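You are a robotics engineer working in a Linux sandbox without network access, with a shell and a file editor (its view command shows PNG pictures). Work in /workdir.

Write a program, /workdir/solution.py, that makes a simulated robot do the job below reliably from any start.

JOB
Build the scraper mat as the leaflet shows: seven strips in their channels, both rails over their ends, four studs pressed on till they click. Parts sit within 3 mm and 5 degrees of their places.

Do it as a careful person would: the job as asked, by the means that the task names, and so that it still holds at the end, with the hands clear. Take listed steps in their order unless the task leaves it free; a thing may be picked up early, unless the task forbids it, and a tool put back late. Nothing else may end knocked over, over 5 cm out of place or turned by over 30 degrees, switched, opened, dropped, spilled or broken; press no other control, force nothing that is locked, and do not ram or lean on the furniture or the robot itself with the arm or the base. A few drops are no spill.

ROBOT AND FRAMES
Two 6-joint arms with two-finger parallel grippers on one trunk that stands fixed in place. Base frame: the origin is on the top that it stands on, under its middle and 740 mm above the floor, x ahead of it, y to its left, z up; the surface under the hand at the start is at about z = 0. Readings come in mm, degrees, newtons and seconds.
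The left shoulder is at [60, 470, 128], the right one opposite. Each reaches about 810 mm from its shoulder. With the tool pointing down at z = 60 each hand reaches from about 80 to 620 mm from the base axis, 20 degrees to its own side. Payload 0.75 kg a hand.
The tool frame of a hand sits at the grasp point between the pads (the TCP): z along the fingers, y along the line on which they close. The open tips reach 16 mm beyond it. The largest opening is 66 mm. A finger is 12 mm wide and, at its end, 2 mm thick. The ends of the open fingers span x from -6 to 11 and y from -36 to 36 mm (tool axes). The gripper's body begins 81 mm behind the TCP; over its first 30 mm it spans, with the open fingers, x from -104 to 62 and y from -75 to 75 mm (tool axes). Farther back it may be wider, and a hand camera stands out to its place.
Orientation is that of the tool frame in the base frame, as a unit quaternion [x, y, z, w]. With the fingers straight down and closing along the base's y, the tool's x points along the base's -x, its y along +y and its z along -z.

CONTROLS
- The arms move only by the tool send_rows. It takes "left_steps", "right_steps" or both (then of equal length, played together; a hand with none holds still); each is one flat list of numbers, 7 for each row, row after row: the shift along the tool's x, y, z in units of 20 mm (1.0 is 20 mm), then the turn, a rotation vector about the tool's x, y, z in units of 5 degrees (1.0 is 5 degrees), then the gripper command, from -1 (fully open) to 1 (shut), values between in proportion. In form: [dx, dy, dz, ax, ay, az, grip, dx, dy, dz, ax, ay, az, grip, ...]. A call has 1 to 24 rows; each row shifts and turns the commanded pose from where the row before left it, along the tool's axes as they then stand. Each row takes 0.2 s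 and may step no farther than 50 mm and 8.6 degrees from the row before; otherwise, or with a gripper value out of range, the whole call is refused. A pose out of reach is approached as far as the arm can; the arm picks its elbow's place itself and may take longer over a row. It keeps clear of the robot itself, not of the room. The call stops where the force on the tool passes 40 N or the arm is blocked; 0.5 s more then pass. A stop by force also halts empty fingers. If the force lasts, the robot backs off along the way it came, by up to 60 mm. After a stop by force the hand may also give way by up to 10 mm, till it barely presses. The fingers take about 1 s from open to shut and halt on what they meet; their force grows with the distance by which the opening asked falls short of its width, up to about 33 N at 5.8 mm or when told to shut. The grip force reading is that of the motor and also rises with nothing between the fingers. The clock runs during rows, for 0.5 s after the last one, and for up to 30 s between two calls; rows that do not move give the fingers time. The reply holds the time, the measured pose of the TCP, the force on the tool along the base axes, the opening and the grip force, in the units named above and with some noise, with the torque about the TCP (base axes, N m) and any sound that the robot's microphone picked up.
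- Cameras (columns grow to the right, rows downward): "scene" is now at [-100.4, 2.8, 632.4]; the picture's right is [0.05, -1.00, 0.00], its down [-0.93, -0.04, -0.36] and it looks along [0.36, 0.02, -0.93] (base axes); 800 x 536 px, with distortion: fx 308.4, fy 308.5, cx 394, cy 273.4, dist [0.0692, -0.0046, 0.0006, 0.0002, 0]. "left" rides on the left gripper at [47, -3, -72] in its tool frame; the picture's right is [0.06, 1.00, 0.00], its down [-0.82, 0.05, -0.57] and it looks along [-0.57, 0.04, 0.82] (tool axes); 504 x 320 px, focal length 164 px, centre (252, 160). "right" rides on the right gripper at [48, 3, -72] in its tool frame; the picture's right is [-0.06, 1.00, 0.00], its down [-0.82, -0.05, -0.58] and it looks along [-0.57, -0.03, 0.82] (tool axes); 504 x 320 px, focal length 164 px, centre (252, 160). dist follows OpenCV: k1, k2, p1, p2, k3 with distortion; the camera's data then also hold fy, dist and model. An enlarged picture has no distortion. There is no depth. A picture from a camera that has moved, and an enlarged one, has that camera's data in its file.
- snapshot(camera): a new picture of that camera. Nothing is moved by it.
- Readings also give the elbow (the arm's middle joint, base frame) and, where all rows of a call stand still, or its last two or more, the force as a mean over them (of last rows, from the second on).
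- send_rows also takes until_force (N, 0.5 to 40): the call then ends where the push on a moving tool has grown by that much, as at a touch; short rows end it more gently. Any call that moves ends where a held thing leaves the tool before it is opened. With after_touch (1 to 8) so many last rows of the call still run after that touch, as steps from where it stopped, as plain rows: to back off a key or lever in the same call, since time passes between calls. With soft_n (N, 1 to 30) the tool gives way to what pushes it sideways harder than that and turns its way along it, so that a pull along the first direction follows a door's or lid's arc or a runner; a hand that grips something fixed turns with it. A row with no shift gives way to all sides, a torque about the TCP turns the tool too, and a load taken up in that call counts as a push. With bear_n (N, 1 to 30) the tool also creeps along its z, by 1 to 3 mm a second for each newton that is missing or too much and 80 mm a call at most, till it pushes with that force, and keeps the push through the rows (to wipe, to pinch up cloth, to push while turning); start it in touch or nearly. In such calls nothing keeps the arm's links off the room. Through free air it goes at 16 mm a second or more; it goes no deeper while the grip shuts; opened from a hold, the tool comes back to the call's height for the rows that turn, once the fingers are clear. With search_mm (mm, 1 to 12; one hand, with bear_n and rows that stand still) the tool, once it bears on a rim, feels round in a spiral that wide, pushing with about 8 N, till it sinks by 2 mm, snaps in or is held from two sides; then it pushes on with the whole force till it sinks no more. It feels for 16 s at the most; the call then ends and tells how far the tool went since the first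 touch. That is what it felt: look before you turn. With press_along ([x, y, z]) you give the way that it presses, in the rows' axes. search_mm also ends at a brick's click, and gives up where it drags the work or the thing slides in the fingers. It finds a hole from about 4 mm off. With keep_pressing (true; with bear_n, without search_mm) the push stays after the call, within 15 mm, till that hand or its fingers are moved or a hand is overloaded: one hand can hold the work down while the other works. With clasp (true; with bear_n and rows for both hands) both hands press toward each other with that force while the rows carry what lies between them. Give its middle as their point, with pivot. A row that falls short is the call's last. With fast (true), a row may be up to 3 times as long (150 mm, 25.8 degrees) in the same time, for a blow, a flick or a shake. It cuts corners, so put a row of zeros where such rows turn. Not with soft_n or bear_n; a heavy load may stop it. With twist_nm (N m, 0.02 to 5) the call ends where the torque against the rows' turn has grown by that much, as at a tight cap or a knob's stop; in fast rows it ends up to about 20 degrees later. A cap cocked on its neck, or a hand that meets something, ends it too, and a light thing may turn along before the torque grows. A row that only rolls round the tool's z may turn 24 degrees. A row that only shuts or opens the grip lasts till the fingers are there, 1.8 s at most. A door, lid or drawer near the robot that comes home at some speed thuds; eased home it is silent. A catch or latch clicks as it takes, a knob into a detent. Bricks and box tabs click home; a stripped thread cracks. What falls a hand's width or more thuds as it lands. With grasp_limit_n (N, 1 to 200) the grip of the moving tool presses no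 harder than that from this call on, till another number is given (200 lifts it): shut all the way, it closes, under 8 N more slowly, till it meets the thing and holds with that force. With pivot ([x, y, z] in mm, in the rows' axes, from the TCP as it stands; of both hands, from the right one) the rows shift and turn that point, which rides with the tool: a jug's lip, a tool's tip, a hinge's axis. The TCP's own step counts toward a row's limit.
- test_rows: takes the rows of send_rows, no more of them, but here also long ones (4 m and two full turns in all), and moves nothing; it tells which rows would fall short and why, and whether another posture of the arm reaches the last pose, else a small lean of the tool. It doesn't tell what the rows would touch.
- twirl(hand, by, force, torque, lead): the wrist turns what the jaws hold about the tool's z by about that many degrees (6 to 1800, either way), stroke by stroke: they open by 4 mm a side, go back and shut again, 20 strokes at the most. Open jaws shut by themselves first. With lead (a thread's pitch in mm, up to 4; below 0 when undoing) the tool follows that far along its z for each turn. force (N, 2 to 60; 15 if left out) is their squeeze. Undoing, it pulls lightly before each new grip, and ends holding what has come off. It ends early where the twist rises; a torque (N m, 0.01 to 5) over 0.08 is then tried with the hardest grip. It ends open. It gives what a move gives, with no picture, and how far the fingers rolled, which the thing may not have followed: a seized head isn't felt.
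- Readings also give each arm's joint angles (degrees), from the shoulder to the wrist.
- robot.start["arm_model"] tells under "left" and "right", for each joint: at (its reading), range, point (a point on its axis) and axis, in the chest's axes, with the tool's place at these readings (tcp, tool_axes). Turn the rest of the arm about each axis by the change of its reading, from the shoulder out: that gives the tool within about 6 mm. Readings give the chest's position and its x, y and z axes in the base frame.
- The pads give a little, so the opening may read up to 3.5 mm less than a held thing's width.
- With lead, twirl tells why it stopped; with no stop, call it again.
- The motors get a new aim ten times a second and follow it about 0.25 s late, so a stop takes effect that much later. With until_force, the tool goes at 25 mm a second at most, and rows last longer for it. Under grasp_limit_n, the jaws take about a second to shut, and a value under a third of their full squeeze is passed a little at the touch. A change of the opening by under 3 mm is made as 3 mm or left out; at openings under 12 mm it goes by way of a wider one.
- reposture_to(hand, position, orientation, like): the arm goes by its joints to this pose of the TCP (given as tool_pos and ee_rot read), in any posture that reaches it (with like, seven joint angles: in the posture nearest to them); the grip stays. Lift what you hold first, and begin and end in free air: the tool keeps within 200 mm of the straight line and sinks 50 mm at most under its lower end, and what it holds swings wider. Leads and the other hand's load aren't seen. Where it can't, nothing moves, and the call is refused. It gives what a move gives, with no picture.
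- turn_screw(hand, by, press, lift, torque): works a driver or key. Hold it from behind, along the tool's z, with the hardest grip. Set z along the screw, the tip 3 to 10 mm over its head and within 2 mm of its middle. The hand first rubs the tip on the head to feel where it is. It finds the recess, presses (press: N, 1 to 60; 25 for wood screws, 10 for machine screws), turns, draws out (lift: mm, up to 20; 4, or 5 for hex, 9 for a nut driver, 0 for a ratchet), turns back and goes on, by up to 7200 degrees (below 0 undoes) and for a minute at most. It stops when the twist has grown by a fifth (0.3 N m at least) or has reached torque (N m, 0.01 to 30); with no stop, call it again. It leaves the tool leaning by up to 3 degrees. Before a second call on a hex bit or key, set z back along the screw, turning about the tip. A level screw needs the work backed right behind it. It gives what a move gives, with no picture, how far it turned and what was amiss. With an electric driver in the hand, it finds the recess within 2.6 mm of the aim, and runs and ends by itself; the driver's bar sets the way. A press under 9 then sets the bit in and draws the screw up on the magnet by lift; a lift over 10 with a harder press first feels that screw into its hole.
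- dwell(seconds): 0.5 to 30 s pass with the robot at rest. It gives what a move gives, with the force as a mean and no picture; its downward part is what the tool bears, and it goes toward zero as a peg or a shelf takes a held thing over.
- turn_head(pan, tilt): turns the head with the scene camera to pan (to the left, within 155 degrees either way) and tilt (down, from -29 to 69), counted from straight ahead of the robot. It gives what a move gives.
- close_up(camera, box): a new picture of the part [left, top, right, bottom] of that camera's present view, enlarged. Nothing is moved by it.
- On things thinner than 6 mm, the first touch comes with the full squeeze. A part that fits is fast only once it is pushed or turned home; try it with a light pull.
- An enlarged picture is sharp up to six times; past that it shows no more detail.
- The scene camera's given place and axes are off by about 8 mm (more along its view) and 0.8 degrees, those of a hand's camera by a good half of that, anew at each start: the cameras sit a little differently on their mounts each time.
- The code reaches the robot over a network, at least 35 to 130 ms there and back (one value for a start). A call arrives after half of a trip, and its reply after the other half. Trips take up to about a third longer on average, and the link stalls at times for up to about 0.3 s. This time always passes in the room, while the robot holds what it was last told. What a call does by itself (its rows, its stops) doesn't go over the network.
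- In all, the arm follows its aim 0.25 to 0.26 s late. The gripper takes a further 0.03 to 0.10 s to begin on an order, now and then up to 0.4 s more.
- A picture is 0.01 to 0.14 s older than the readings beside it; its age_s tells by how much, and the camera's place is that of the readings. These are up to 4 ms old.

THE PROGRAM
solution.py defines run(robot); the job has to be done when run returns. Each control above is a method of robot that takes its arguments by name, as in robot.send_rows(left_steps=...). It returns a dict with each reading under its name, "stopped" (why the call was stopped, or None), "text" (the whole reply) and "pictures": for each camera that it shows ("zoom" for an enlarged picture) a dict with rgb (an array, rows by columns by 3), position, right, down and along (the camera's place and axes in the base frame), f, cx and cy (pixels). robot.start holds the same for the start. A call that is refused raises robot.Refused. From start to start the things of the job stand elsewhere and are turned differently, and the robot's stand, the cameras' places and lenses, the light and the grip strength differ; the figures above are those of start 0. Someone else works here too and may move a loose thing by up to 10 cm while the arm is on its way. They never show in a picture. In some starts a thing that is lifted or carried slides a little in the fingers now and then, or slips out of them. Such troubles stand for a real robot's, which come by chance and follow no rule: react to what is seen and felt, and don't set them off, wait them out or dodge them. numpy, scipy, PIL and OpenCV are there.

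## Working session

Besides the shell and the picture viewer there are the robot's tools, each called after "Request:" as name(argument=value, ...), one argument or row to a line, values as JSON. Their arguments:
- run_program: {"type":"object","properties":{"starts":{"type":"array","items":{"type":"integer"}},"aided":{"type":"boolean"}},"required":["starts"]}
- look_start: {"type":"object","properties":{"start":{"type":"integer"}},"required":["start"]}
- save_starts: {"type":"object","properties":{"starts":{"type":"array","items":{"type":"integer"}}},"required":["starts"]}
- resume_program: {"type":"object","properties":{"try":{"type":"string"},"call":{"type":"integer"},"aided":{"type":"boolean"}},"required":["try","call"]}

Start 0 reads:
clock: 0.0
left_tool_pos: [347.6, 68.1, 208.5]
left_ee_rot: [0.001, 1.0, 0.005, -0.003]
left_force: [-0.4, -0.4, 0.2]
left_torque: [0.01, 0.0, 0.02]
left_finger_gap: 66.0
left_gripper_force: 0.1
left_joint angles: [54.4, 29.9, 0.0, 50.5, 0.0, 100.4, 54.3]
left_elbow: [176.9, 306.2, 358.0]
right_tool_pos: [290.9, -202.5, 271.6]
right_ee_rot: [-0.001, 1.0, -0.004, -0.004]
right_force: [-0.2, 0.4, 0.5]
right_torque: [-0.02, 0.04, 0.02]
right_finger_gap: 66.0
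right_gripper_force: 0.1
right_joint angles: [49.2, -0.2, 0.0, 82.0, 0.0, 98.9, 49.1]
right_elbow: [98.0, -425.9, 428.2]
chest position: [-0.0, -0.2, 127.9]
chest axes: [[1.0, 0.0004, 0.0], [-0.0004, 1.0, 0.0], [0.0, 0.0, 1.0]]
head pan, tilt: [2.7, 68.8]
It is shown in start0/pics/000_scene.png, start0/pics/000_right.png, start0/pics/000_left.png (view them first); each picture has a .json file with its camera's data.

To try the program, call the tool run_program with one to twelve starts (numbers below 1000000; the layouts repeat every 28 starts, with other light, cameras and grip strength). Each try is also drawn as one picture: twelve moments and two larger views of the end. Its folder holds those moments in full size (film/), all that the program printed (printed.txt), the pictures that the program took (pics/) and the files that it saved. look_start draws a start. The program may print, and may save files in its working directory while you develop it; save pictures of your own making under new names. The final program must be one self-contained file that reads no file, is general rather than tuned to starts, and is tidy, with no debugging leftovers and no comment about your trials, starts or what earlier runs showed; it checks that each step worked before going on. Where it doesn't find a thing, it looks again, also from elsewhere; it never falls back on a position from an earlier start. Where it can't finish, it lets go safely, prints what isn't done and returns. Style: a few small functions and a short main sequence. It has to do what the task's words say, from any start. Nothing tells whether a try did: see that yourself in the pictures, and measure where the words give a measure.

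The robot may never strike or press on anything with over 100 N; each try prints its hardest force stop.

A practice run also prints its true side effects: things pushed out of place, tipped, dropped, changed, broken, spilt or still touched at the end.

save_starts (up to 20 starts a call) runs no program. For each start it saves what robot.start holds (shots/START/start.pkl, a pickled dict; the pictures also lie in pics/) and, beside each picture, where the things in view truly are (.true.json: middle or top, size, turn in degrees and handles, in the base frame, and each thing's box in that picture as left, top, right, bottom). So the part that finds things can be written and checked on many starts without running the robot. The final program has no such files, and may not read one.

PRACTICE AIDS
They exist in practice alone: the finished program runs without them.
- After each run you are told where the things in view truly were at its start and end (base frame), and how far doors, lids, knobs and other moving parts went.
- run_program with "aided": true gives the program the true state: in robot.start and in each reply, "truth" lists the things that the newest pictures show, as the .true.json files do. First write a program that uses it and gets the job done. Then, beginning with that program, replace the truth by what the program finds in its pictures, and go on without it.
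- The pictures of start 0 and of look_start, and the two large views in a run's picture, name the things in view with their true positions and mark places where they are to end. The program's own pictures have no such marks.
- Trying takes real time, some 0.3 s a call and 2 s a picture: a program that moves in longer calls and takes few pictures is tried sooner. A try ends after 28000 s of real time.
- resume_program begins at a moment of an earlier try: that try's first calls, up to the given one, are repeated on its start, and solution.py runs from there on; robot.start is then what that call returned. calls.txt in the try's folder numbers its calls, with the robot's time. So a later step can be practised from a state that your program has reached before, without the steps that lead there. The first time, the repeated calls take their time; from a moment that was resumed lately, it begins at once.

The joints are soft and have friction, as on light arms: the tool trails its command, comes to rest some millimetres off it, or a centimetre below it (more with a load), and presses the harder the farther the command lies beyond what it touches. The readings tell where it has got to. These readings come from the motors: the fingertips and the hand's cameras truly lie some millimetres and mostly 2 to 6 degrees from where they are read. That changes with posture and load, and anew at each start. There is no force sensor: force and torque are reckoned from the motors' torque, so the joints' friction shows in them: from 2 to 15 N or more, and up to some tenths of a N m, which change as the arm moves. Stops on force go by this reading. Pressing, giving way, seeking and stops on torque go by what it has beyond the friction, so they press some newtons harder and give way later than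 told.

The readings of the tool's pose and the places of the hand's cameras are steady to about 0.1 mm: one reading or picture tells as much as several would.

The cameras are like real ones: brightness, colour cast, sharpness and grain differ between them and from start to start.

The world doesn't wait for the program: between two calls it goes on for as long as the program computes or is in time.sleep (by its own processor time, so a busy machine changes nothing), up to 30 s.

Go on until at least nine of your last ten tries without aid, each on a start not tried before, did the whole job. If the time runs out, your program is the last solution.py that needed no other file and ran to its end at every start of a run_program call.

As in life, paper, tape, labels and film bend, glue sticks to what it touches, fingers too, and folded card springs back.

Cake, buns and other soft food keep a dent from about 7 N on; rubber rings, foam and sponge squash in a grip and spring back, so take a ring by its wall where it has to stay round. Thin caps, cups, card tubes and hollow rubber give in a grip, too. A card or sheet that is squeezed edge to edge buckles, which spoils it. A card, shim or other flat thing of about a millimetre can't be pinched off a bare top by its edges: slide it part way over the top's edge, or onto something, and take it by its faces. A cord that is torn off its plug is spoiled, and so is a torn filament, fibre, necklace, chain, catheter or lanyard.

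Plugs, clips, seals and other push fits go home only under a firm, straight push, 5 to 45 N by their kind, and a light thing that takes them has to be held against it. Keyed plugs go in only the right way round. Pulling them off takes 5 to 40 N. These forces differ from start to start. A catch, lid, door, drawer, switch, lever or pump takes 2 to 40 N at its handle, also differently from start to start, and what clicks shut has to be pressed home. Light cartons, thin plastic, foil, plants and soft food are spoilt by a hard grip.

```bash
cd /workdir; ls -laR . | head -50; cat start0/pics/*.json; nproc; free -g; python3 -V; pip list 2>/dev/null
```

```text
.:
total 16
drwxr-xr-x  4 agent agent 4096 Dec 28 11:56 .
drwxr-xr-x 22 root  root  4096 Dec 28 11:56 ..
drwxr-xr-x  2 agent agent 4096 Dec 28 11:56 pics
drwxr-xr-x  3 agent agent 4096 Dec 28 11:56 start0

./pics:
total 8
drwxr-xr-x 2 agent agent 4096 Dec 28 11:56 .
drwxr-xr-x 4 agent agent 4096 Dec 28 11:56 ..

./start0:
total 12
drwxr-xr-x 3 agent agent 4096 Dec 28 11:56 .
drwxr-xr-x 4 agent agent 4096 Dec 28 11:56 ..
drwxr-xr-x 2 agent agent 4096 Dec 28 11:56 pics

./start0/pics:
total 1044
drwxr-xr-x 2 agent agent   4096 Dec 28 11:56 .
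drwxr-xr-x 3 agent agent   4096 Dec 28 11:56 ..
-rw-r--r-- 1 agent agent    192 Jan  1  1970 000_left.json
-rw-r--r-- 1 agent agent 267370 Jan  1  1970 000_left.png
-rw-r--r-- 1 agent agent    198 Jan  1  1970 000_right.json
-rw-r--r-- 1 agent agent 215022 Jan  1  1970 000_right.png
-rw-r--r-- 1 agent agent    270 Jan  1  1970 000_scene.json
-rw-r--r-- 1 agent agent 557629 Jan  1  1970 000_scene.png
{"position": [300.2, 64.1, 280.6], "right": [-0.0595, 0.9981, 0.0121], "down": [0.8199, 0.042, 0.571], "along": [0.5695, 0.0439, -0.8209], "f": 163.5, "cx": 252.0, "cy": 160.0, "age_s": 0.045}{"position": [243.9, -199.0, 343.3], "right": [0.0573, 0.9984, -0.0078], "down": [0.8196, -0.0425, 0.5713], "along": [0.5701, -0.0392, -0.8207], "f": 163.5, "cx": 252.0, "cy": 160.0, "age_s": 0.022}{"position": [-100.4, 2.8, 632.4], "right": [0.0481, -0.9988, 0.0], "down": [-0.931, -0.0449, -0.3624], "along": [0.3619, 0.0174, -0.932], "f": 308.4, "cx": 394.0, "cy": 273.4, "fy": 308.5, "dist": [0.0692, -0.0046, 0.0006, 0.0002, 0], "model": "radial", "age_s": 0.021}2
               total        used        free      shared  buff/cache   available
Mem:               3           0           3           0           0           3
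Swap:              0           0           0
Python 3.13.15
```

View /workdir/start0/pics/000_scene.png

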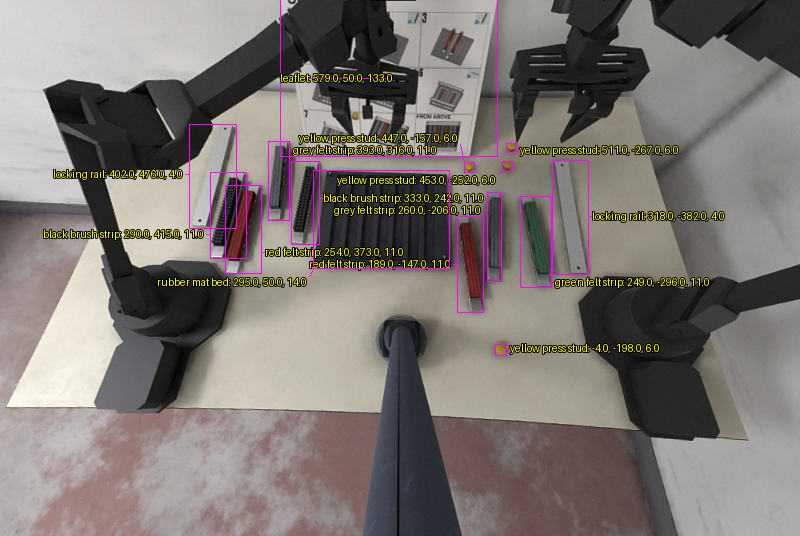

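View /workdir/start0/pics/000_right.png

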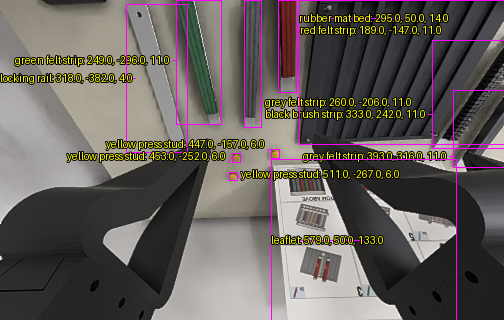

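View /workdir/start0/pics/000_left.png

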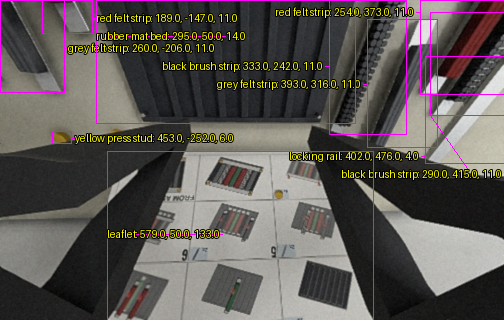

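Request:
save_starts(
  starts=[0,1,2,3,4,5,6,7,8,9,10,11,12,13],
)

```text
shots/0: start.pkl, pics/000_scene.true.json, pics/000_right.true.json, pics/000_left.true.json
shots/1: start.pkl, pics/000_scene.true.json, pics/000_right.true.json, pics/000_left.true.json
shots/2: start.pkl, pics/000_scene.true.json, pics/000_right.true.json, pics/000_left.true.json
shots/3: start.pkl, pics/000_scene.true.json, pics/000_right.true.json, pics/000_left.true.json
shots/4: start.pkl, pics/000_scene.true.json, pics/000_right.true.json, pics/000_left.true.json
shots/5: start.pkl, pics/000_scene.true.json, pics/000_right.true.json, pics/000_left.true.json
shots/6: start.pkl, pics/000_scene.true.json, pics/000_right.true.json, pics/000_left.true.json
shots/7: start.pkl, pics/000_scene.true.json, pics/000_right.true.json, pics/000_left.true.json
shots/8: start.pkl, pics/000_scene.true.json, pics/000_right.true.json, pics/000_left.true.json
shots/9: start.pkl, pics/000_scene.true.json, pics/000_right.true.json, pics/000_left.true.json
shots/10: start.pkl, pics/000_scene.true.json, pics/000_right.true.json, pics/000_left.true.json
shots/11: start.pkl, pics/000_scene.true.json, pics/000_right.true.json, pics/000_left.true.json
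shots/12: start.pkl, pics/000_scene.true.json, pics/000_right.true.json, pics/000_left.true.json
shots/13: start.pkl, pics/000_scene.true.json, pics/000_right.true.json, pics/000_left.true.json
```

```bash
cd /workdir; python3 -c "
import numpy, scipy, cv2, PIL
print(numpy.__version__, scipy.__version__, cv2.__version__, PIL.__version__)"; ls -R shots | head -30; cat shots/0/pics/000_scene.true.json
```

```text
2.3.5 1.16.1 4.12.0 12.3.0
shots:
0
1
10
11
12
13
2
3
4
5
6
7
8
9

shots/0:
pics
start.pkl

shots/0/pics:
000_left.json
000_left.png
000_left.true.json
000_right.json
000_right.png
000_right.true.json
000_scene.json
000_scene.png
000_scene.true.json
{"time_s": 0.0, "things": [{"name": "grey felt strip", "centre": [260.0, -206.0, 11.0], "size": [24.0, 230.0, 22.0], "yaw": -95.0, "tilt": 0, "foot_top_z": [0.0, 22.0], "box": [487, 192, 501, 281]}, {"name": "black brush strip", "centre": [333.0, 242.0, 11.0], "size": [24.0, 230.0, 22.0], "yaw": -92.0, "tilt": 0, "foot_top_z": [0.0, 22.0], "box": [291, 161, 319, 244]}, {"name": "red felt strip", "centre": [254.0, 373.0, 11.0], "size": [24.0, 230.0, 22.0], "yaw": -91.0, "tilt": 0, "foot_top_z": [0.0, 22.0], "box": [225, 185, 261, 273]}, {"name": "green felt strip", "centre": [249.0, -296.0, 11.0], "size": [24.0, 230.0, 22.0], "yaw": -86.0, "tilt": 0, "foot_top_z": [0.0, 22.0], "box": [520, 196, 551, 287]}, {"name": "red felt strip", "centre": [189.0, -147.0, 11.0], "size": [24.0, 230.0, 22.0], "yaw": 95.0, "tilt": 0, "foot_top_z": [0.0, 22.0], "box": [457, 216, 483, 312]}, {"name": "black brush strip", "centre": [290.0, 415.0, 11.0], "size": [24.0, 230.0, 22.0], "yaw": -90.0, "tilt": 0, "foot_top_z": [0.0, 22.0], "box": [210, 172, 246, 258]}, {"name": "grey felt strip", "centre": [393.0, 316.0, 11.0], "size": [24.0, 230.0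, 22.0], "yaw": 95.0, "tilt": 0, "foot_top_z": [0.0, 22.0], "box": [268, 141, 289, 220]}, {"name": "locking rail", "centre": [402.0, 476.0, 4.0], "size": [300.0, 32.0, 8.0], "yaw": 1.0, "tilt": 0, "foot_top_z": [0.0, 8.0], "box": [189, 124, 236, 228]}, {"name": "locking rail", "centre": [318.0, -382.0, 4.0], "size": [300.0, 32.0, 8.0], "yaw": 179.0, "tilt": 0, "foot_top_z": [0.0, 8.0], "box": [552, 160, 588, 274]}, {"name": "yellow press stud", "centre": [447.0, -157.0, 6.0], "size": [20.0, 20.0, 12.0], "yaw": -105.0, "tilt": 0, "foot_top_z": [0.0, 12.0], "box": [464, 162, 474, 172]}, {"name": "yellow press stud", "centre": [511.0, -267.0, 6.0], "size": [20.0, 20.0, 12.0], "yaw": -166.0, "tilt": 0, "foot_top_z": [0.0, 12.0], "box": [506, 143, 516, 152]}, {"name": "yellow press stud", "centre": [-4.0, -198.0, 6.0], "size": [20.0, 20.0, 12.0], "yaw": 75.0, "tilt": 0, "foot_top_z": [0.0, 12.0], "box": [495, 344, 506, 355]}, {"name": "yellow press stud", "centre": [453.0, -252.0, 6.0], "size": [20.0, 20.0, 12.0], "yaw": -100.0, "tilt": 0, "foot_top_z": [0.0, 12.0], "box": [502, 161, 512, 171]}, {"name": "rubber mat bed", "centre": [295.0, 50.0, 14.0], "size": [300.0, 250.0, 27.0], "yaw": -90.0, "tilt": 0, "foot_top_z": [0.0, 27.0], "box": [313, 170, 449, 268]}, {"name": "leaflet", "centre": [579.0, 50.0, 133.0], "size": [420.0, 193.0, 265.0], "yaw": -90.0, "tilt": 0, "foot_top_z": [0.0, 265.0], "box": [280, -2, 497, 156]}]}
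```

Request:
save_starts(
  starts=[14,15,16,17,18,19,20,21,22,23,24,25,26,27],
)

```text
shots/14: start.pkl, pics/000_scene.true.json, pics/000_right.true.json, pics/000_left.true.json
shots/15: start.pkl, pics/000_scene.true.json, pics/000_right.true.json, pics/000_left.true.json
shots/16: start.pkl, pics/000_scene.true.json, pics/000_right.true.json, pics/000_left.true.json
shots/17: start.pkl, pics/000_scene.true.json, pics/000_right.true.json, pics/000_left.true.json
shots/18: start.pkl, pics/000_scene.true.json, pics/000_right.true.json, pics/000_left.true.json
shots/19: start.pkl, pics/000_scene.true.json, pics/000_right.true.json, pics/000_left.true.json
shots/20: start.pkl, pics/000_scene.true.json, pics/000_right.true.json, pics/000_left.true.json
shots/21: start.pkl, pics/000_scene.true.json, pics/000_right.true.json, pics/000_left.true.json
shots/22: start.pkl, pics/000_scene.true.json, pics/000_right.true.json, pics/000_left.true.json
shots/23: start.pkl, pics/000_scene.true.json, pics/000_right.true.json, pics/000_left.true.json
shots/24: start.pkl, pics/000_scene.true.json, pics/000_right.true.json, pics/000_left.true.json
shots/25: start.pkl, pics/000_scene.true.json, pics/000_right.true.json, pics/000_left.true.json
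shots/26: start.pkl, pics/000_scene.true.json, pics/000_right.true.json, pics/000_left.true.json
shots/27: start.pkl, pics/000_scene.true.json, pics/000_right.true.json, pics/000_left.true.json
```

```bash
cd /workdir; python3 -c "
import pickle, json, numpy as np
s=pickle.load(open('shots/0/start.pkl','rb'))
for k,v in s.items():
    if k!='pictures': print(k, ':', v)
for k,v in s['pictures'].items(): print(k, {a:(b if a!='rgb' else b.shape) for a,b in v.items()})
from PIL import Image
ims=[Image.open(f'shots/{i}/pics/000_scene.png') for i in range(6)]
W=Image.new('RGB',(1600,536*3))
for i,im in enumerate(ims): W.paste(im,((i%2)*800,(i//2)*536))
W.save('/tmp/m.png')
"
```

```text
stopped : None
text : clock: 0.0
left_tool_pos: [347.6, 68.1, 208.5]
left_ee_rot: [0.001, 1.0, 0.005, -0.003]
left_force: [-0.4, -0.4, 0.2]
left_torque: [0.01, 0.0, 0.02]
left_finger_gap: 66.0
left_gripper_force: 0.1
left_joint angles: [54.4, 29.9, 0.0, 50.5, 0.0, 100.4, 54.3]
left_elbow: [176.9, 306.2, 358.0]
right_tool_pos: [290.9, -202.5, 271.6]
right_ee_rot: [-0.001, 1.0, -0.004, -0.004]
right_force: [-0.2, 0.4, 0.5]
right_torque: [-0.02, 0.04, 0.02]
right_finger_gap: 66.0
right_gripper_force: 0.1
right_joint angles: [49.2, -0.2, 0.0, 82.0, 0.0, 98.9, 49.1]
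right_elbow: [98.0, -425.9, 428.2]
chest position: [-0.0, -0.2, 127.9]
chest axes: [[1.0, 0.0004, 0.0], [-0.0004, 1.0, 0.0], [0.0, 0.0, 1.0]]
head pan, tilt: [2.7, 68.8]
clock : 0.0
left_tool_pos : [347.6, 68.1, 208.5]
left_ee_rot : [0.001, 1.0, 0.005, -0.003]
left_force : [-0.4, -0.4, 0.2]
left_torque : [0.01, 0.0, 0.02]
left_finger_gap : 66.0
left_gripper_force : 0.1
left_joint angles : [54.4, 29.9, 0.0, 50.5, 0.0, 100.4, 54.3]
left_elbow : [176.9, 306.2, 358.0]
right_tool_pos : [290.9, -202.5, 271.6]
right_ee_rot : [-0.001, 1.0, -0.004, -0.004]
right_force : [-0.2, 0.4, 0.5]
right_torque : [-0.02, 0.04, 0.02]
right_finger_gap : 66.0
right_gripper_force : 0.1
right_joint angles : [49.2, -0.2, 0.0, 82.0, 0.0, 98.9, 49.1]
right_elbow : [98.0, -425.9, 428.2]
chest position : [-0.0, -0.2, 127.9]
chest axes : [[1.0, 0.0004, 0.0], [-0.0004, 1.0, 0.0], [0.0, 0.0, 1.0]]
head pan, tilt : [2.7, 68.8]
arm_model : {'left': {'at': [54.42, 29.93, 0.0, 50.47, 0.02, 100.37, 54.29], 'range': [[-175.0, 175.0], [-104.0, 70.0], [0.0, 0.0], [2.0, 178.0], [-175.0, 175.0], [-105.0, 126.0], [-175.0, 175.0]], 'point': [[60.0, 470.0, -48.0], [60.0, 470.0, 0.0], [60.0, 470.0, 0.0], [177.1, 306.3, 230.3], [291.8, 145.9, 263.7], [349.2, 65.7, 280.3], [348.3, 66.8, 175.6]], 'axis': [[0.0, 0.0, -1.0], [0.8134, 0.5818, 0.0], [0.0, 0.0, 0.0], [0.8134, 0.5818, 0.0], [-0.5736, 0.802, -0.1667], [0.8134, 0.5817, -0.0003], [0.008, -0.0108, 0.9999]], 'slides': [False, False, False, False, False, False, False], 'tcp': [347.7, 67.8, 80.6], 'tool_axes': [[-1.0, 0.0015, 0.0073], [0.0016, 0.9999, 0.0108], [-0.0073, 0.0108, -0.9999]]}, 'right': {'at': [49.22, -0.19, 0.0, 81.95, -0.02, 98.86, 49.09], 'range': [[-175.0, 175.0], [-104.0, 70.0], [0.0, 0.0], [2.0, 178.0], [-175.0, 175.0], [-105.0, 126.0], [-175.0, 175.0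]], 'point': [[60.0, -470.0, -48.0], [60.0, -470.0, 0.0], [60.0, -470.0, 0.0], [98.3, -425.6, 300.2], [227.6, -275.8, 328.9], [292.2, -200.8, 343.2], [291.5, -201.7, 238.4]], 'axis': [[0.0, 0.0, 1.0], [-0.7572, 0.6532, 0.0], [0.0, 0.0, 0.0], [-0.7572, 0.6532, 0.0], [0.6465, 0.7494, 0.1432], [-0.7571, 0.6532, -0.0003], [-0.007, -0.0085, -0.9999]], 'slides': [False, False, False, False, False, False, False], 'tcp': [290.9, -202.5, 143.4], 'tool_axes': [[-1.0, -0.0013, 0.0062], [-0.0013, 1.0, -0.0085], [-0.0062, -0.0085, -0.9999]]}}
scene {'position': array([-100.4,    2.8,  632.4]), 'right': array([ 0.0481, -0.9988,  0.    ]), 'down': array([-0.931 , -0.0449, -0.3624]), 'along': array([ 0.3619,  0.0174, -0.932 ]), 'f': 308.4, 'cx': 394.0, 'cy': 273.4, 'fy': 308.5, 'dist': array([ 0.0692, -0.0046,  0.0006,  0.0002,  0.    ]), 'model': 'radial', 'age_s': 0.021, 'rgb': (536, 800, 3)}
right {'position': array([ 243.9, -199. ,  343.3]), 'right': array([ 0.0573,  0.9984, -0.0078]), 'down': array([ 0.8196, -0.0425,  0.5713]), 'along': array([ 0.5701, -0.0392, -0.8207]), 'f': 163.5, 'cx': 252.0, 'cy': 160.0, 'age_s': 0.022, 'rgb': (320, 504, 3)}
left {'position': array([300.2,  64.1, 280.6]), 'right': array([-0.0595,  0.9981,  0.0121]), 'down': array([0.8199, 0.042 , 0.571 ]), 'along': array([ 0.5695,  0.0439, -0.8209]), 'f': 163.5, 'cx': 252.0, 'cy': 160.0, 'age_s': 0.045, 'rgb': (320, 504, 3)}
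```

View /tmp/m.png

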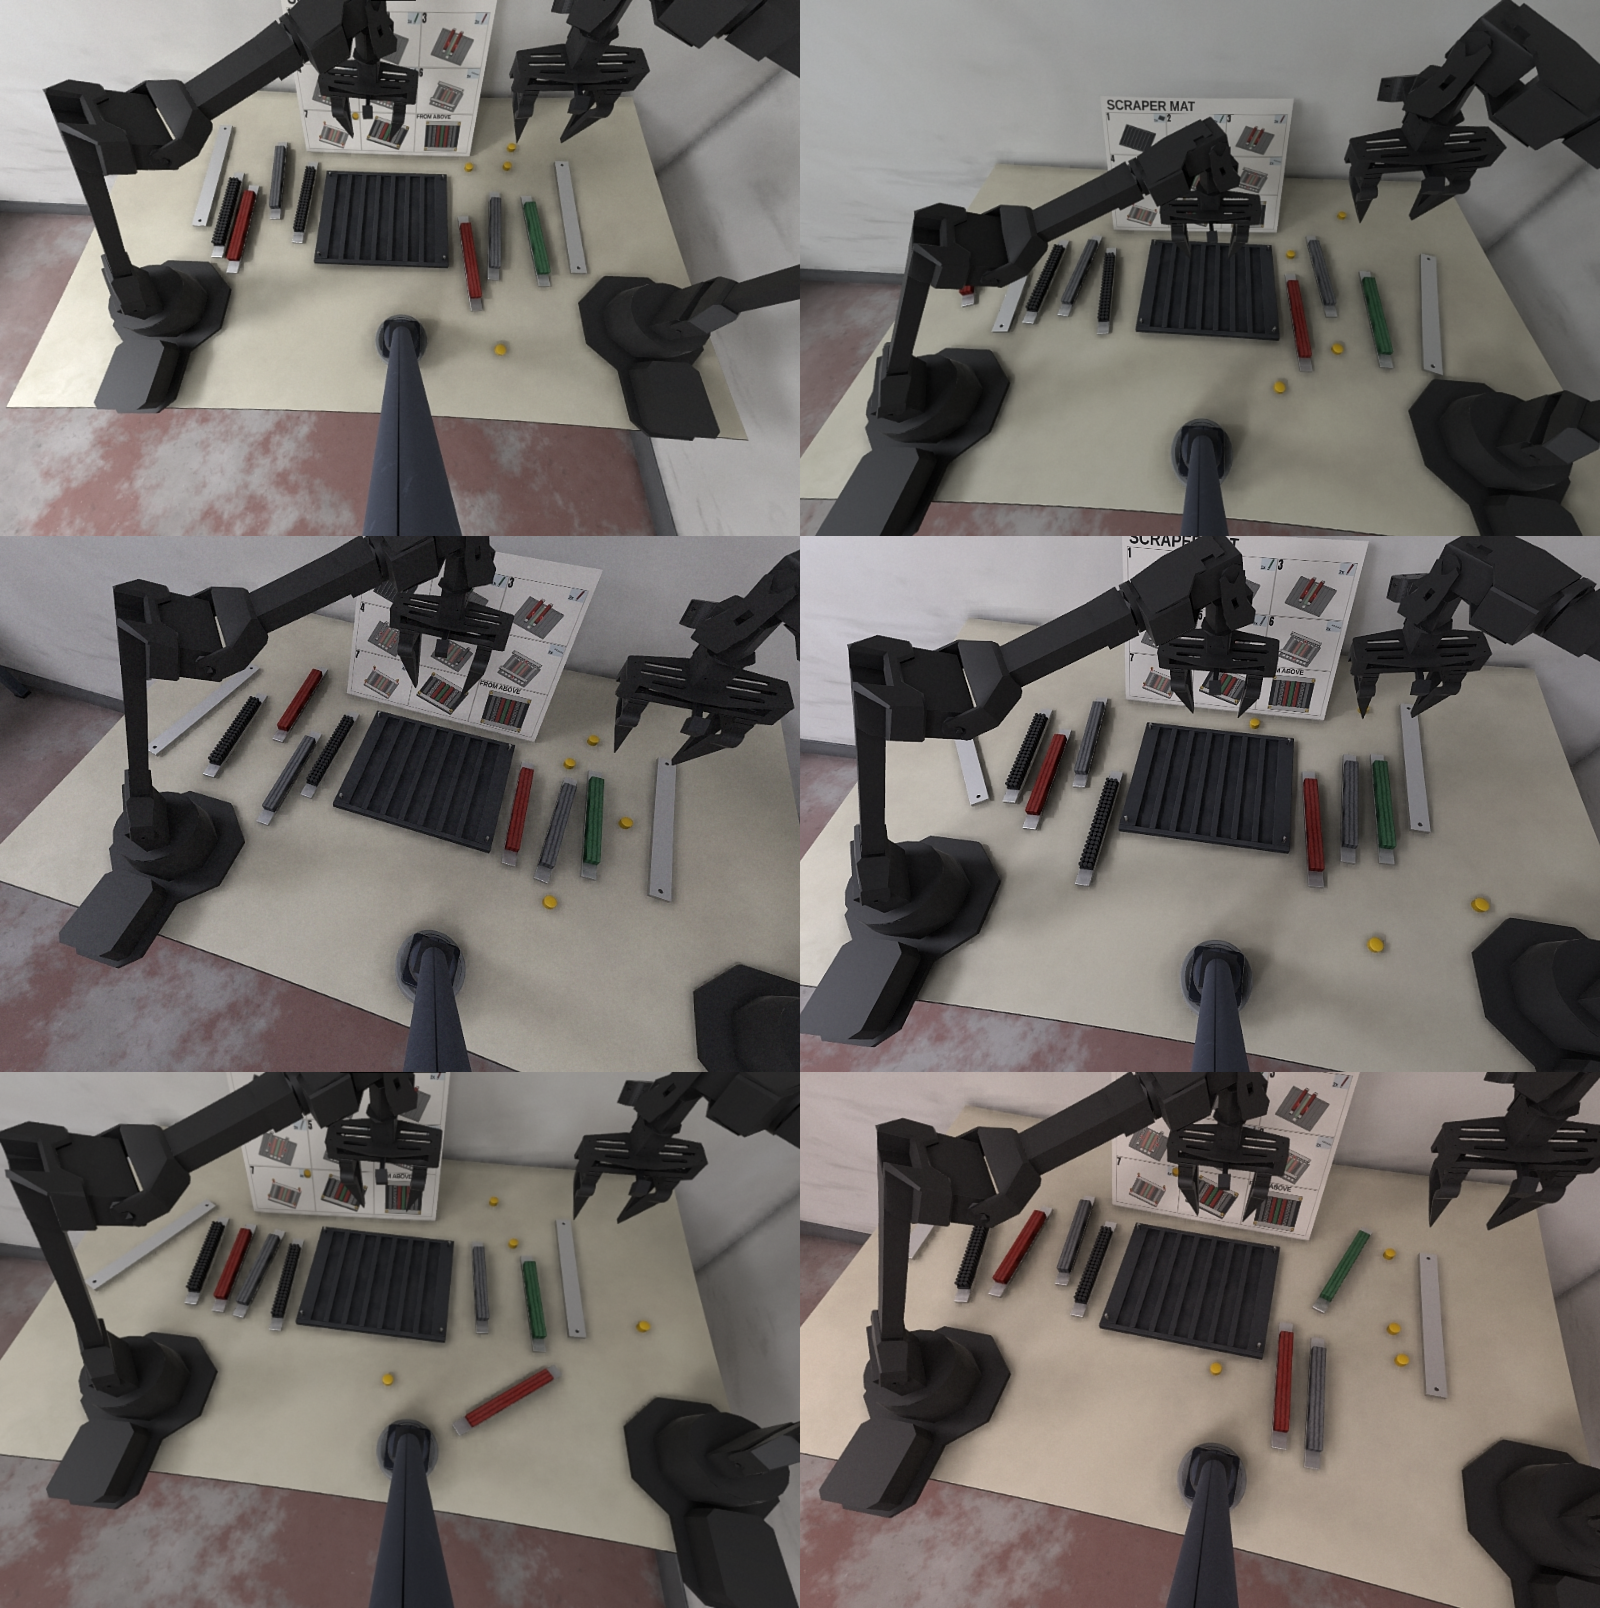

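```bash
cd /workdir; mkdir -p dev; cat > dev/layouts.py <<'E'
import json, numpy as np, cv2, pickle
col={'grey felt strip':(130,130,130),'black brush strip':(0,0,0),'red felt strip':(0,0,220),'green felt strip':(0,150,0),'locking rail':(200,160,100),'yellow press stud':(0,200,230),'rubber mat bed':(60,60,60),'leaflet':(220,220,220)}
tiles=[]
for s in range(28):
    th={}
    for c in ['scene','left','right']:
        for t in json.load(open(f'shots/{s}/pics/000_{c}.true.json'))['things']:
            th[(t['name'],tuple(t['centre']))]=t
    im=np.full((300,450,3),255,np.uint8)
    P=lambda p:(int(225-p[1]*0.3),int(240-p[0]*0.3))
    for t in th.values():
        a=np.radians(t['yaw']);R=np.array([[np.cos(a),-np.sin(a)],[np.sin(a),np.cos(a)]])
        pts=[P(np.array(t['centre'][:2])+R@np.array([i*t['size'][0]/2,j*t['size'][1]/2])) for i,j in[(1,1),(1,-1),(-1,-1),(-1,1)]]
        cv2.fillPoly(im,[np.array(pts)],col.get(t['name'],(255,0,255)))
    for y in(470,-470): cv2.circle(im,P((60,y)),30,(255,0,0),1)
    cv2.circle(im,P((0,0)),10,(255,0,0),1)
    cv2.putText(im,f'{s} n={len(th)}',(5,15),0,0.5,(0,0,0))
    cv2.rectangle(im,(0,0),(449,299),(0,0,0))
    tiles.append(im)
    st=pickle.load(open(f'shots/{s}/start.pkl','rb'))
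    b=[t for t in th.values() if 'bed' in t['name']][0]
    print(s,len(th),b['centre'],b['yaw'],st['left_tool_pos'],st['right_tool_pos'],st['head pan, tilt'],st['pictures']['scene']['position'],st['pictures']['scene']['f'],st['pictures']['left']['f'],st['pictures']['right']['f'],st['chest position'], set(t['name'] for t in th.values())-set(col))
cv2.imwrite('/tmp/lay.png',np.vstack([np.hstack(tiles[i*4:i*4+4]) for i in range(7)]))
E
python3 dev/layouts.py
```

```text
0 15 [295.0, 50.0, 14.0] -90.0 [347.6, 68.1, 208.5] [290.9, -202.5, 271.6] [2.7, 68.8] [-100.4    2.8  632.4] 308.4 163.5 163.5 [-0.0, -0.2, 127.9] set()
1 15 [345.0, 0.0, 14.0] -90.0 [290.5, 6.4, 207.9] [270.4, -228.4, 324.8] [3.3, 54.6] [-81.5   4.5 649.6] 341.0 163.5 163.5 [0.0, -0.1, 127.9] set()
2 15 [345.0, 100.0, 14.0] -90.0 [341.7, 92.1, 241.9] [306.3, -178.0, 250.2] [17.9, 60.1] [-91.7  22.  642.3] 395.4 163.5 163.5 [0.1, 0.1, 127.9] set()
3 15 [345.0, 50.0, 14.0] -90.0 [349.4, 58.1, 208.1] [370.2, -194.4, 210.1] [9.5, 59.7] [-88.7  11.9 642.8] 406.9 163.5 163.5 [0.0, -0.2, 127.9] set()
4 15 [345.0, 100.0, 14.0] -90.0 [343.6, 86.9, 229.5] [382.0, -253.1, 210.4] [8.5, 64.8] [-95.3   9.7 636.7] 360.0 163.5 163.5 [-0.2, 0.0, 127.9] set()
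5 15 [345.0, 100.0, 14.0] -90.0 [349.9, 57.1, 208.4] [342.9, -239.8, 263.9] [11.8, 63.7] [-94.5  13.7 638. ] 400.1 163.5 163.5 [-0.2, 0.1, 128.1] set()
6 15 [345.0, 100.0, 14.0] -90.0 [353.5, 25.8, 207.3] [318.9, -271.9, 293.3] [2.4, 57.5] [-85.    3.2 645.7] 377.0 163.5 163.5 [0.1, -0.1, 128.1] set()
7 15 [345.0, 100.0, 14.0] -90.0 [347.5, 69.9, 234.6] [335.0, -250.5, 259.4] [9.0, 53.1] [-80.7  12.5 651.7] 309.2 163.5 163.5 [-0.0, -0.0, 127.9] set()
8 15 [345.0, 100.0, 14.0] -90.0 [344.8, 81.6, 209.2] [298.5, -191.7, 283.1] [6.6, 56.8] [-82.7   9.  643.7] 379.1 163.5 163.5 [0.1, 0.0, 127.9] set()Traceback (most recent call last):
  File "/workdir/dev/layouts.py", line 21, in <module>
    b=[t for t in th.values() if 'bed' in t['name']][0]
      ~~~~~~~~~~~~~~~~~~~~~~~~~~~~~~~~~~~~~~~~~~~~~~^^^
IndexError: list index out of range
```

View /tmp/lay.png

```text
The path /tmp/lay.png does not exist. Please provide a valid path.
```

```bash
cd /workdir; cat shots/9/pics/000_scene.true.json; sed -i "s/b=\[t for t in th.values() if 'bed' in t\['name'\]\]\[0\]/b=([t for t in th.values() if 'bed' in t['name']]+[{'centre':0,'yaw':0}])[0]/" dev/layouts.py; python3 dev/layouts.py
```

```text
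{"time_s": 0.0, "things": [{"name": "grey felt strip", "centre": [317.0, -251.0, 11.0], "size": [24.0, 230.0, 22.0], "yaw": -87.0, "tilt": 0, "foot_top_z": [0.0, 22.0], "box": [541, 185, 577, 298]}, {"name": "black brush strip", "centre": [355.0, 180.0, 11.0], "size": [24.0, 230.0, 22.0], "yaw": -88.0, "tilt": 0, "foot_top_z": [0.0, 22.0], "box": [306, 161, 334, 264]}, {"name": "red felt strip", "centre": [380.0, 309.0, 11.0], "size": [24.0, 230.0, 22.0], "yaw": -87.0, "tilt": 0, "foot_top_z": [0.0, 22.0], "box": [238, 148, 271, 248]}, {"name": "green felt strip", "centre": [167.0, -319.0, 11.0], "size": [24.0, 230.0, 22.0], "yaw": -90.0, "tilt": 0, "foot_top_z": [0.0, 22.0], "box": [592, 256, 636, 394]}, {"name": "red felt strip", "centre": [331.0, -185.0, 11.0], "size": [24.0, 230.0, 22.0], "yaw": -91.0, "tilt": 0, "foot_top_z": [0.0, 22.0], "box": [509, 178, 530, 288]}, {"name": "black brush strip", "centre": [359.0, 375.0, 11.0], "size": [24.0, 230.0, 22.0], "yaw": -84.0, "tilt": 0, "foot_top_z": [0.0, 22.0], "box": [199, 154, 234, 256]}, {"name": "grey felt strip", "centre": [335.0, 244.0, 11.0], "size": [24.0, 230.0, 22.0], "yaw": -88.0, "tilt": 0, "foot_top_z": [0.0, 22.0], "box": [268, 167, 301, 272]}, {"name": "locking rail", "centre": [332.0, 490.0, 4.0], "size": [300.0, 32.0, 8.0], "yaw": 23.0, "tilt": 0, "foot_top_z": [0.0, 8.0], "box": [136, 148, 170, 282]}, {"name": "locking rail", "centre": [470.0, -427.0, 4.0], "size": [300.0, 32.0, 8.0], "yaw": -39.0, "tilt": 0, "foot_top_z": [0.0, 8.0], "box": [593, 122, 692, 229]}, {"name": "yellow press stud", "centre": [40.0, -89.0, 6.0], "size": [20.0, 20.0, 12.0], "yaw": -104.0, "tilt": 0, "foot_top_z": [0.0, 12.0], "box": [461, 382, 476, 397]}, {"name": "yellow press stud", "centre": [613.0, -207.0, 6.0], "size":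 [20.0, 20.0, 12.0], "yaw": 170.0, "tilt": 0, "foot_top_z": [0.0, 12.0], "box": [516, 110, 526, 121]}, {"name": "yellow press stud", "centre": [604.0, -262.0, 6.0], "size": [20.0, 20.0, 12.0], "yaw": 102.0, "tilt": 0, "foot_top_z": [0.0, 12.0], "box": [543, 114, 554, 125]}, {"name": "yellow press stud", "centre": [135.0, -270.0, 6.0], "size": [20.0, 20.0, 12.0], "yaw": -160.0, "tilt": 0, "foot_top_z": [0.0, 12.0], "box": [575, 329, 591, 344]}]}0 15 [295.0, 50.0, 14.0] -90.0 [347.6, 68.1, 208.5] [290.9, -202.5, 271.6] [2.7, 68.8] [-100.4    2.8  632.4] 308.4 163.5 163.5 [-0.0, -0.2, 127.9] set()
1 15 [345.0, 0.0, 14.0] -90.0 [290.5, 6.4, 207.9] [270.4, -228.4, 324.8] [3.3, 54.6] [-81.5   4.5 649.6] 341.0 163.5 163.5 [0.0, -0.1, 127.9] set()
2 15 [345.0, 100.0, 14.0] -90.0 [341.7, 92.1, 241.9] [306.3, -178.0, 250.2] [17.9, 60.1] [-91.7  22.  642.3] 395.4 163.5 163.5 [0.1, 0.1, 127.9] set()
3 15 [345.0, 50.0, 14.0] -90.0 [349.4, 58.1, 208.1] [370.2, -194.4, 210.1] [9.5, 59.7] [-88.7  11.9 642.8] 406.9 163.5 163.5 [0.0, -0.2, 127.9] set()
4 15 [345.0, 100.0, 14.0] -90.0 [343.6, 86.9, 229.5] [382.0, -253.1, 210.4] [8.5, 64.8] [-95.3   9.7 636.7] 360.0 163.5 163.5 [-0.2, 0.0, 127.9] set()
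5 15 [345.0, 100.0, 14.0] -90.0 [349.9, 57.1, 208.4] [342.9, -239.8, 263.9] [11.8, 63.7] [-94.5  13.7 638. ] 400.1 163.5 163.5 [-0.2, 0.1, 128.1] set()
6 15 [345.0, 100.0, 14.0] -90.0 [353.5, 25.8, 207.3] [318.9, -271.9, 293.3] [2.4, 57.5] [-85.    3.2 645.7] 377.0 163.5 163.5 [0.1, -0.1, 128.1] set()
7 15 [345.0, 100.0, 14.0] -90.0 [347.5, 69.9, 234.6] [335.0, -250.5, 259.4] [9.0, 53.1] [-80.7  12.5 651.7] 309.2 163.5 163.5 [-0.0, -0.0, 127.9] set()
8 15 [345.0, 100.0, 14.0] -90.0 [344.8, 81.6, 209.2] [298.5, -191.7, 283.1] [6.6, 56.8] [-82.7   9.  643.7] 379.1 163.5 163.5 [0.1, 0.0, 127.9] set()
9 13 0 0 [396.4, 470.4, 258.2] [306.2, -383.4, 263.4] [3.5, 63.9] [-93.5   4.2 637.7] 405.1 163.5 163.5 [0.1, 0.0, 127.9] set()
10 15 [345.0, 100.0, 14.0] -90.0 [344.6, 81.8, 208.3] [357.2, -217.7, 210.6] [9.3, 56.9] [-85.3  12.2 646.4] 353.7 163.5 163.5 [-0.1, 0.1, 127.8] set()
11 15 [345.0, 100.0, 14.0] -90.0 [381.9, 171.3, 209.3] [306.4, -177.1, 249.2] [15.0, 53.5] [-82.8  20.6 651.1] 342.5 163.5 163.5 [-0.1, 0.1, 128.2] set()
12 13 0 0 [396.7, 606.7, 197.2] [397.6, -428.1, 266.8] [8.3, 57.6] [-85.8  10.9 645.6] 323.1 163.5 163.5 [0.1, 0.0, 128.2] set()
13 15 [345.0, 100.0, 14.0] -90.0 [352.4, 39.9, 207.9] [380.6, -311.6, 247.4] [9.7, 59.4] [-88.3  12.2 643.3] 301.7 163.5 163.5 [0.1, 0.1, 128.0] set()
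14 15 [345.0, 100.0, 14.0] -90.0 [346.1, 75.8, 232.4] [361.5, -209.7, 209.9] [11.2, 65.9] [-97.4  12.4 635.5] 323.8 163.5 163.5 [-0.0, -0.1, 128.1] set()
15 15 [345.0, 100.0, 14.0] -90.0 [350.7, 53.4, 208.1] [268.3, -231.8, 325.7] [10.7, 64.1] [-94.8  12.3 637.5] 383.5 163.5 163.5 [-0.2, -0.1, 128.0] set()
16 15 [345.0, 100.0, 14.0] -90.0 [343.8, 85.1, 208.6] [351.5, -227.5, 253.3] [16.9, 61.0] [-92.5  20.5 641.2] 334.0 163.5 163.5 [-0.0, 0.2, 128.1] set()
17 15 [345.0, 100.0, 14.0] -90.0 [340.7, 97.4, 209.3] [398.9, -252.7, 210.0] [3.8, 61.1] [-89.7   4.6 641.1] 303.3 163.5 163.5 [0.1, 0.0, 128.0] set()
18 15 [345.0, 100.0, 14.0] -90.0 [348.6, 62.3, 208.5] [303.7, -182.7, 288.9] [11.0, 62.7] [-93.   13.  639.2] 306.4 163.5 163.5 [-0.1, 0.0, 127.9] set()
19 15 [345.0, 0.0, 14.0] -90.0 [290.0, -1.3, 207.8] [277.5, -387.8, 254.5] [-3.7, 57.6] [-85.2  -4.9 645.6] 355.2 163.5 163.5 [-0.1, 0.0, 127.9] set()
20 15 [295.0, 100.0, 14.0] -90.0 [349.5, 57.8, 208.5] [300.5, -188.8, 298.3] [2.6, 65.3] [-95.3   3.  636.2] 327.0 163.5 163.5 [0.0, -0.1, 128.0] set()
21 15 [345.0, 50.0, 14.0] -90.0 [349.0, 65.0, 241.8] [423.8, -275.6, 210.1] [-0.6, 62.5] [-90.2  -0.7 637. ] 304.8 163.5 163.5 [-0.1, -0.0, 128.0] set()
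22 15 [345.0, 50.0, 14.0] -90.0 [340.3, 97.7, 208.4] [314.1, -164.6, 233.4] [3.7, 62.4] [-91.5   4.3 639.5] 385.5 163.5 163.5 [-0.2, 0.0, 128.1] set()
23 15 [345.0, 100.0, 14.0] -90.0 [347.5, 67.0, 208.9] [371.6, -191.8, 210.6] [6.4, 58.1] [-86.2   8.2 644.9] 309.4 163.5 163.5 [0.2, -0.0, 127.9] set()
24 15 [345.0, 100.0, 14.0] -90.0 [283.7, 62.3, 266.9] [358.0, -216.3, 210.3] [14.1, 60.0] [-90.2  17.6 642.6] 382.7 163.5 163.5 [0.0, 0.1, 128.0] set()
25 15 [345.0, 0.0, 14.0] -90.0 [290.1, -9.8, 208.2] [301.7, -289.7, 270.1] [8.4, 52.9] [-80.3  11.7 652. ] 376.9 163.5 163.5 [0.1, 0.1, 128.0] set()
26 14 [345.0, 0.0, 14.0] -90.0 [396.6, 471.0, 257.3] [327.2, -314.9, 262.3] [7.2, 63.2] [-92.9   8.5 638.6] 311.5 163.5 163.5 [0.1, 0.0, 128.1] set()
27 13 0 0 [395.9, 470.3, 204.1] [280.7, -433.0, 310.3] [1.3, 60.5] [-88.8   1.6 641.9] 294.4 163.5 163.5 [0.1, -0.1, 127.9] set()
```

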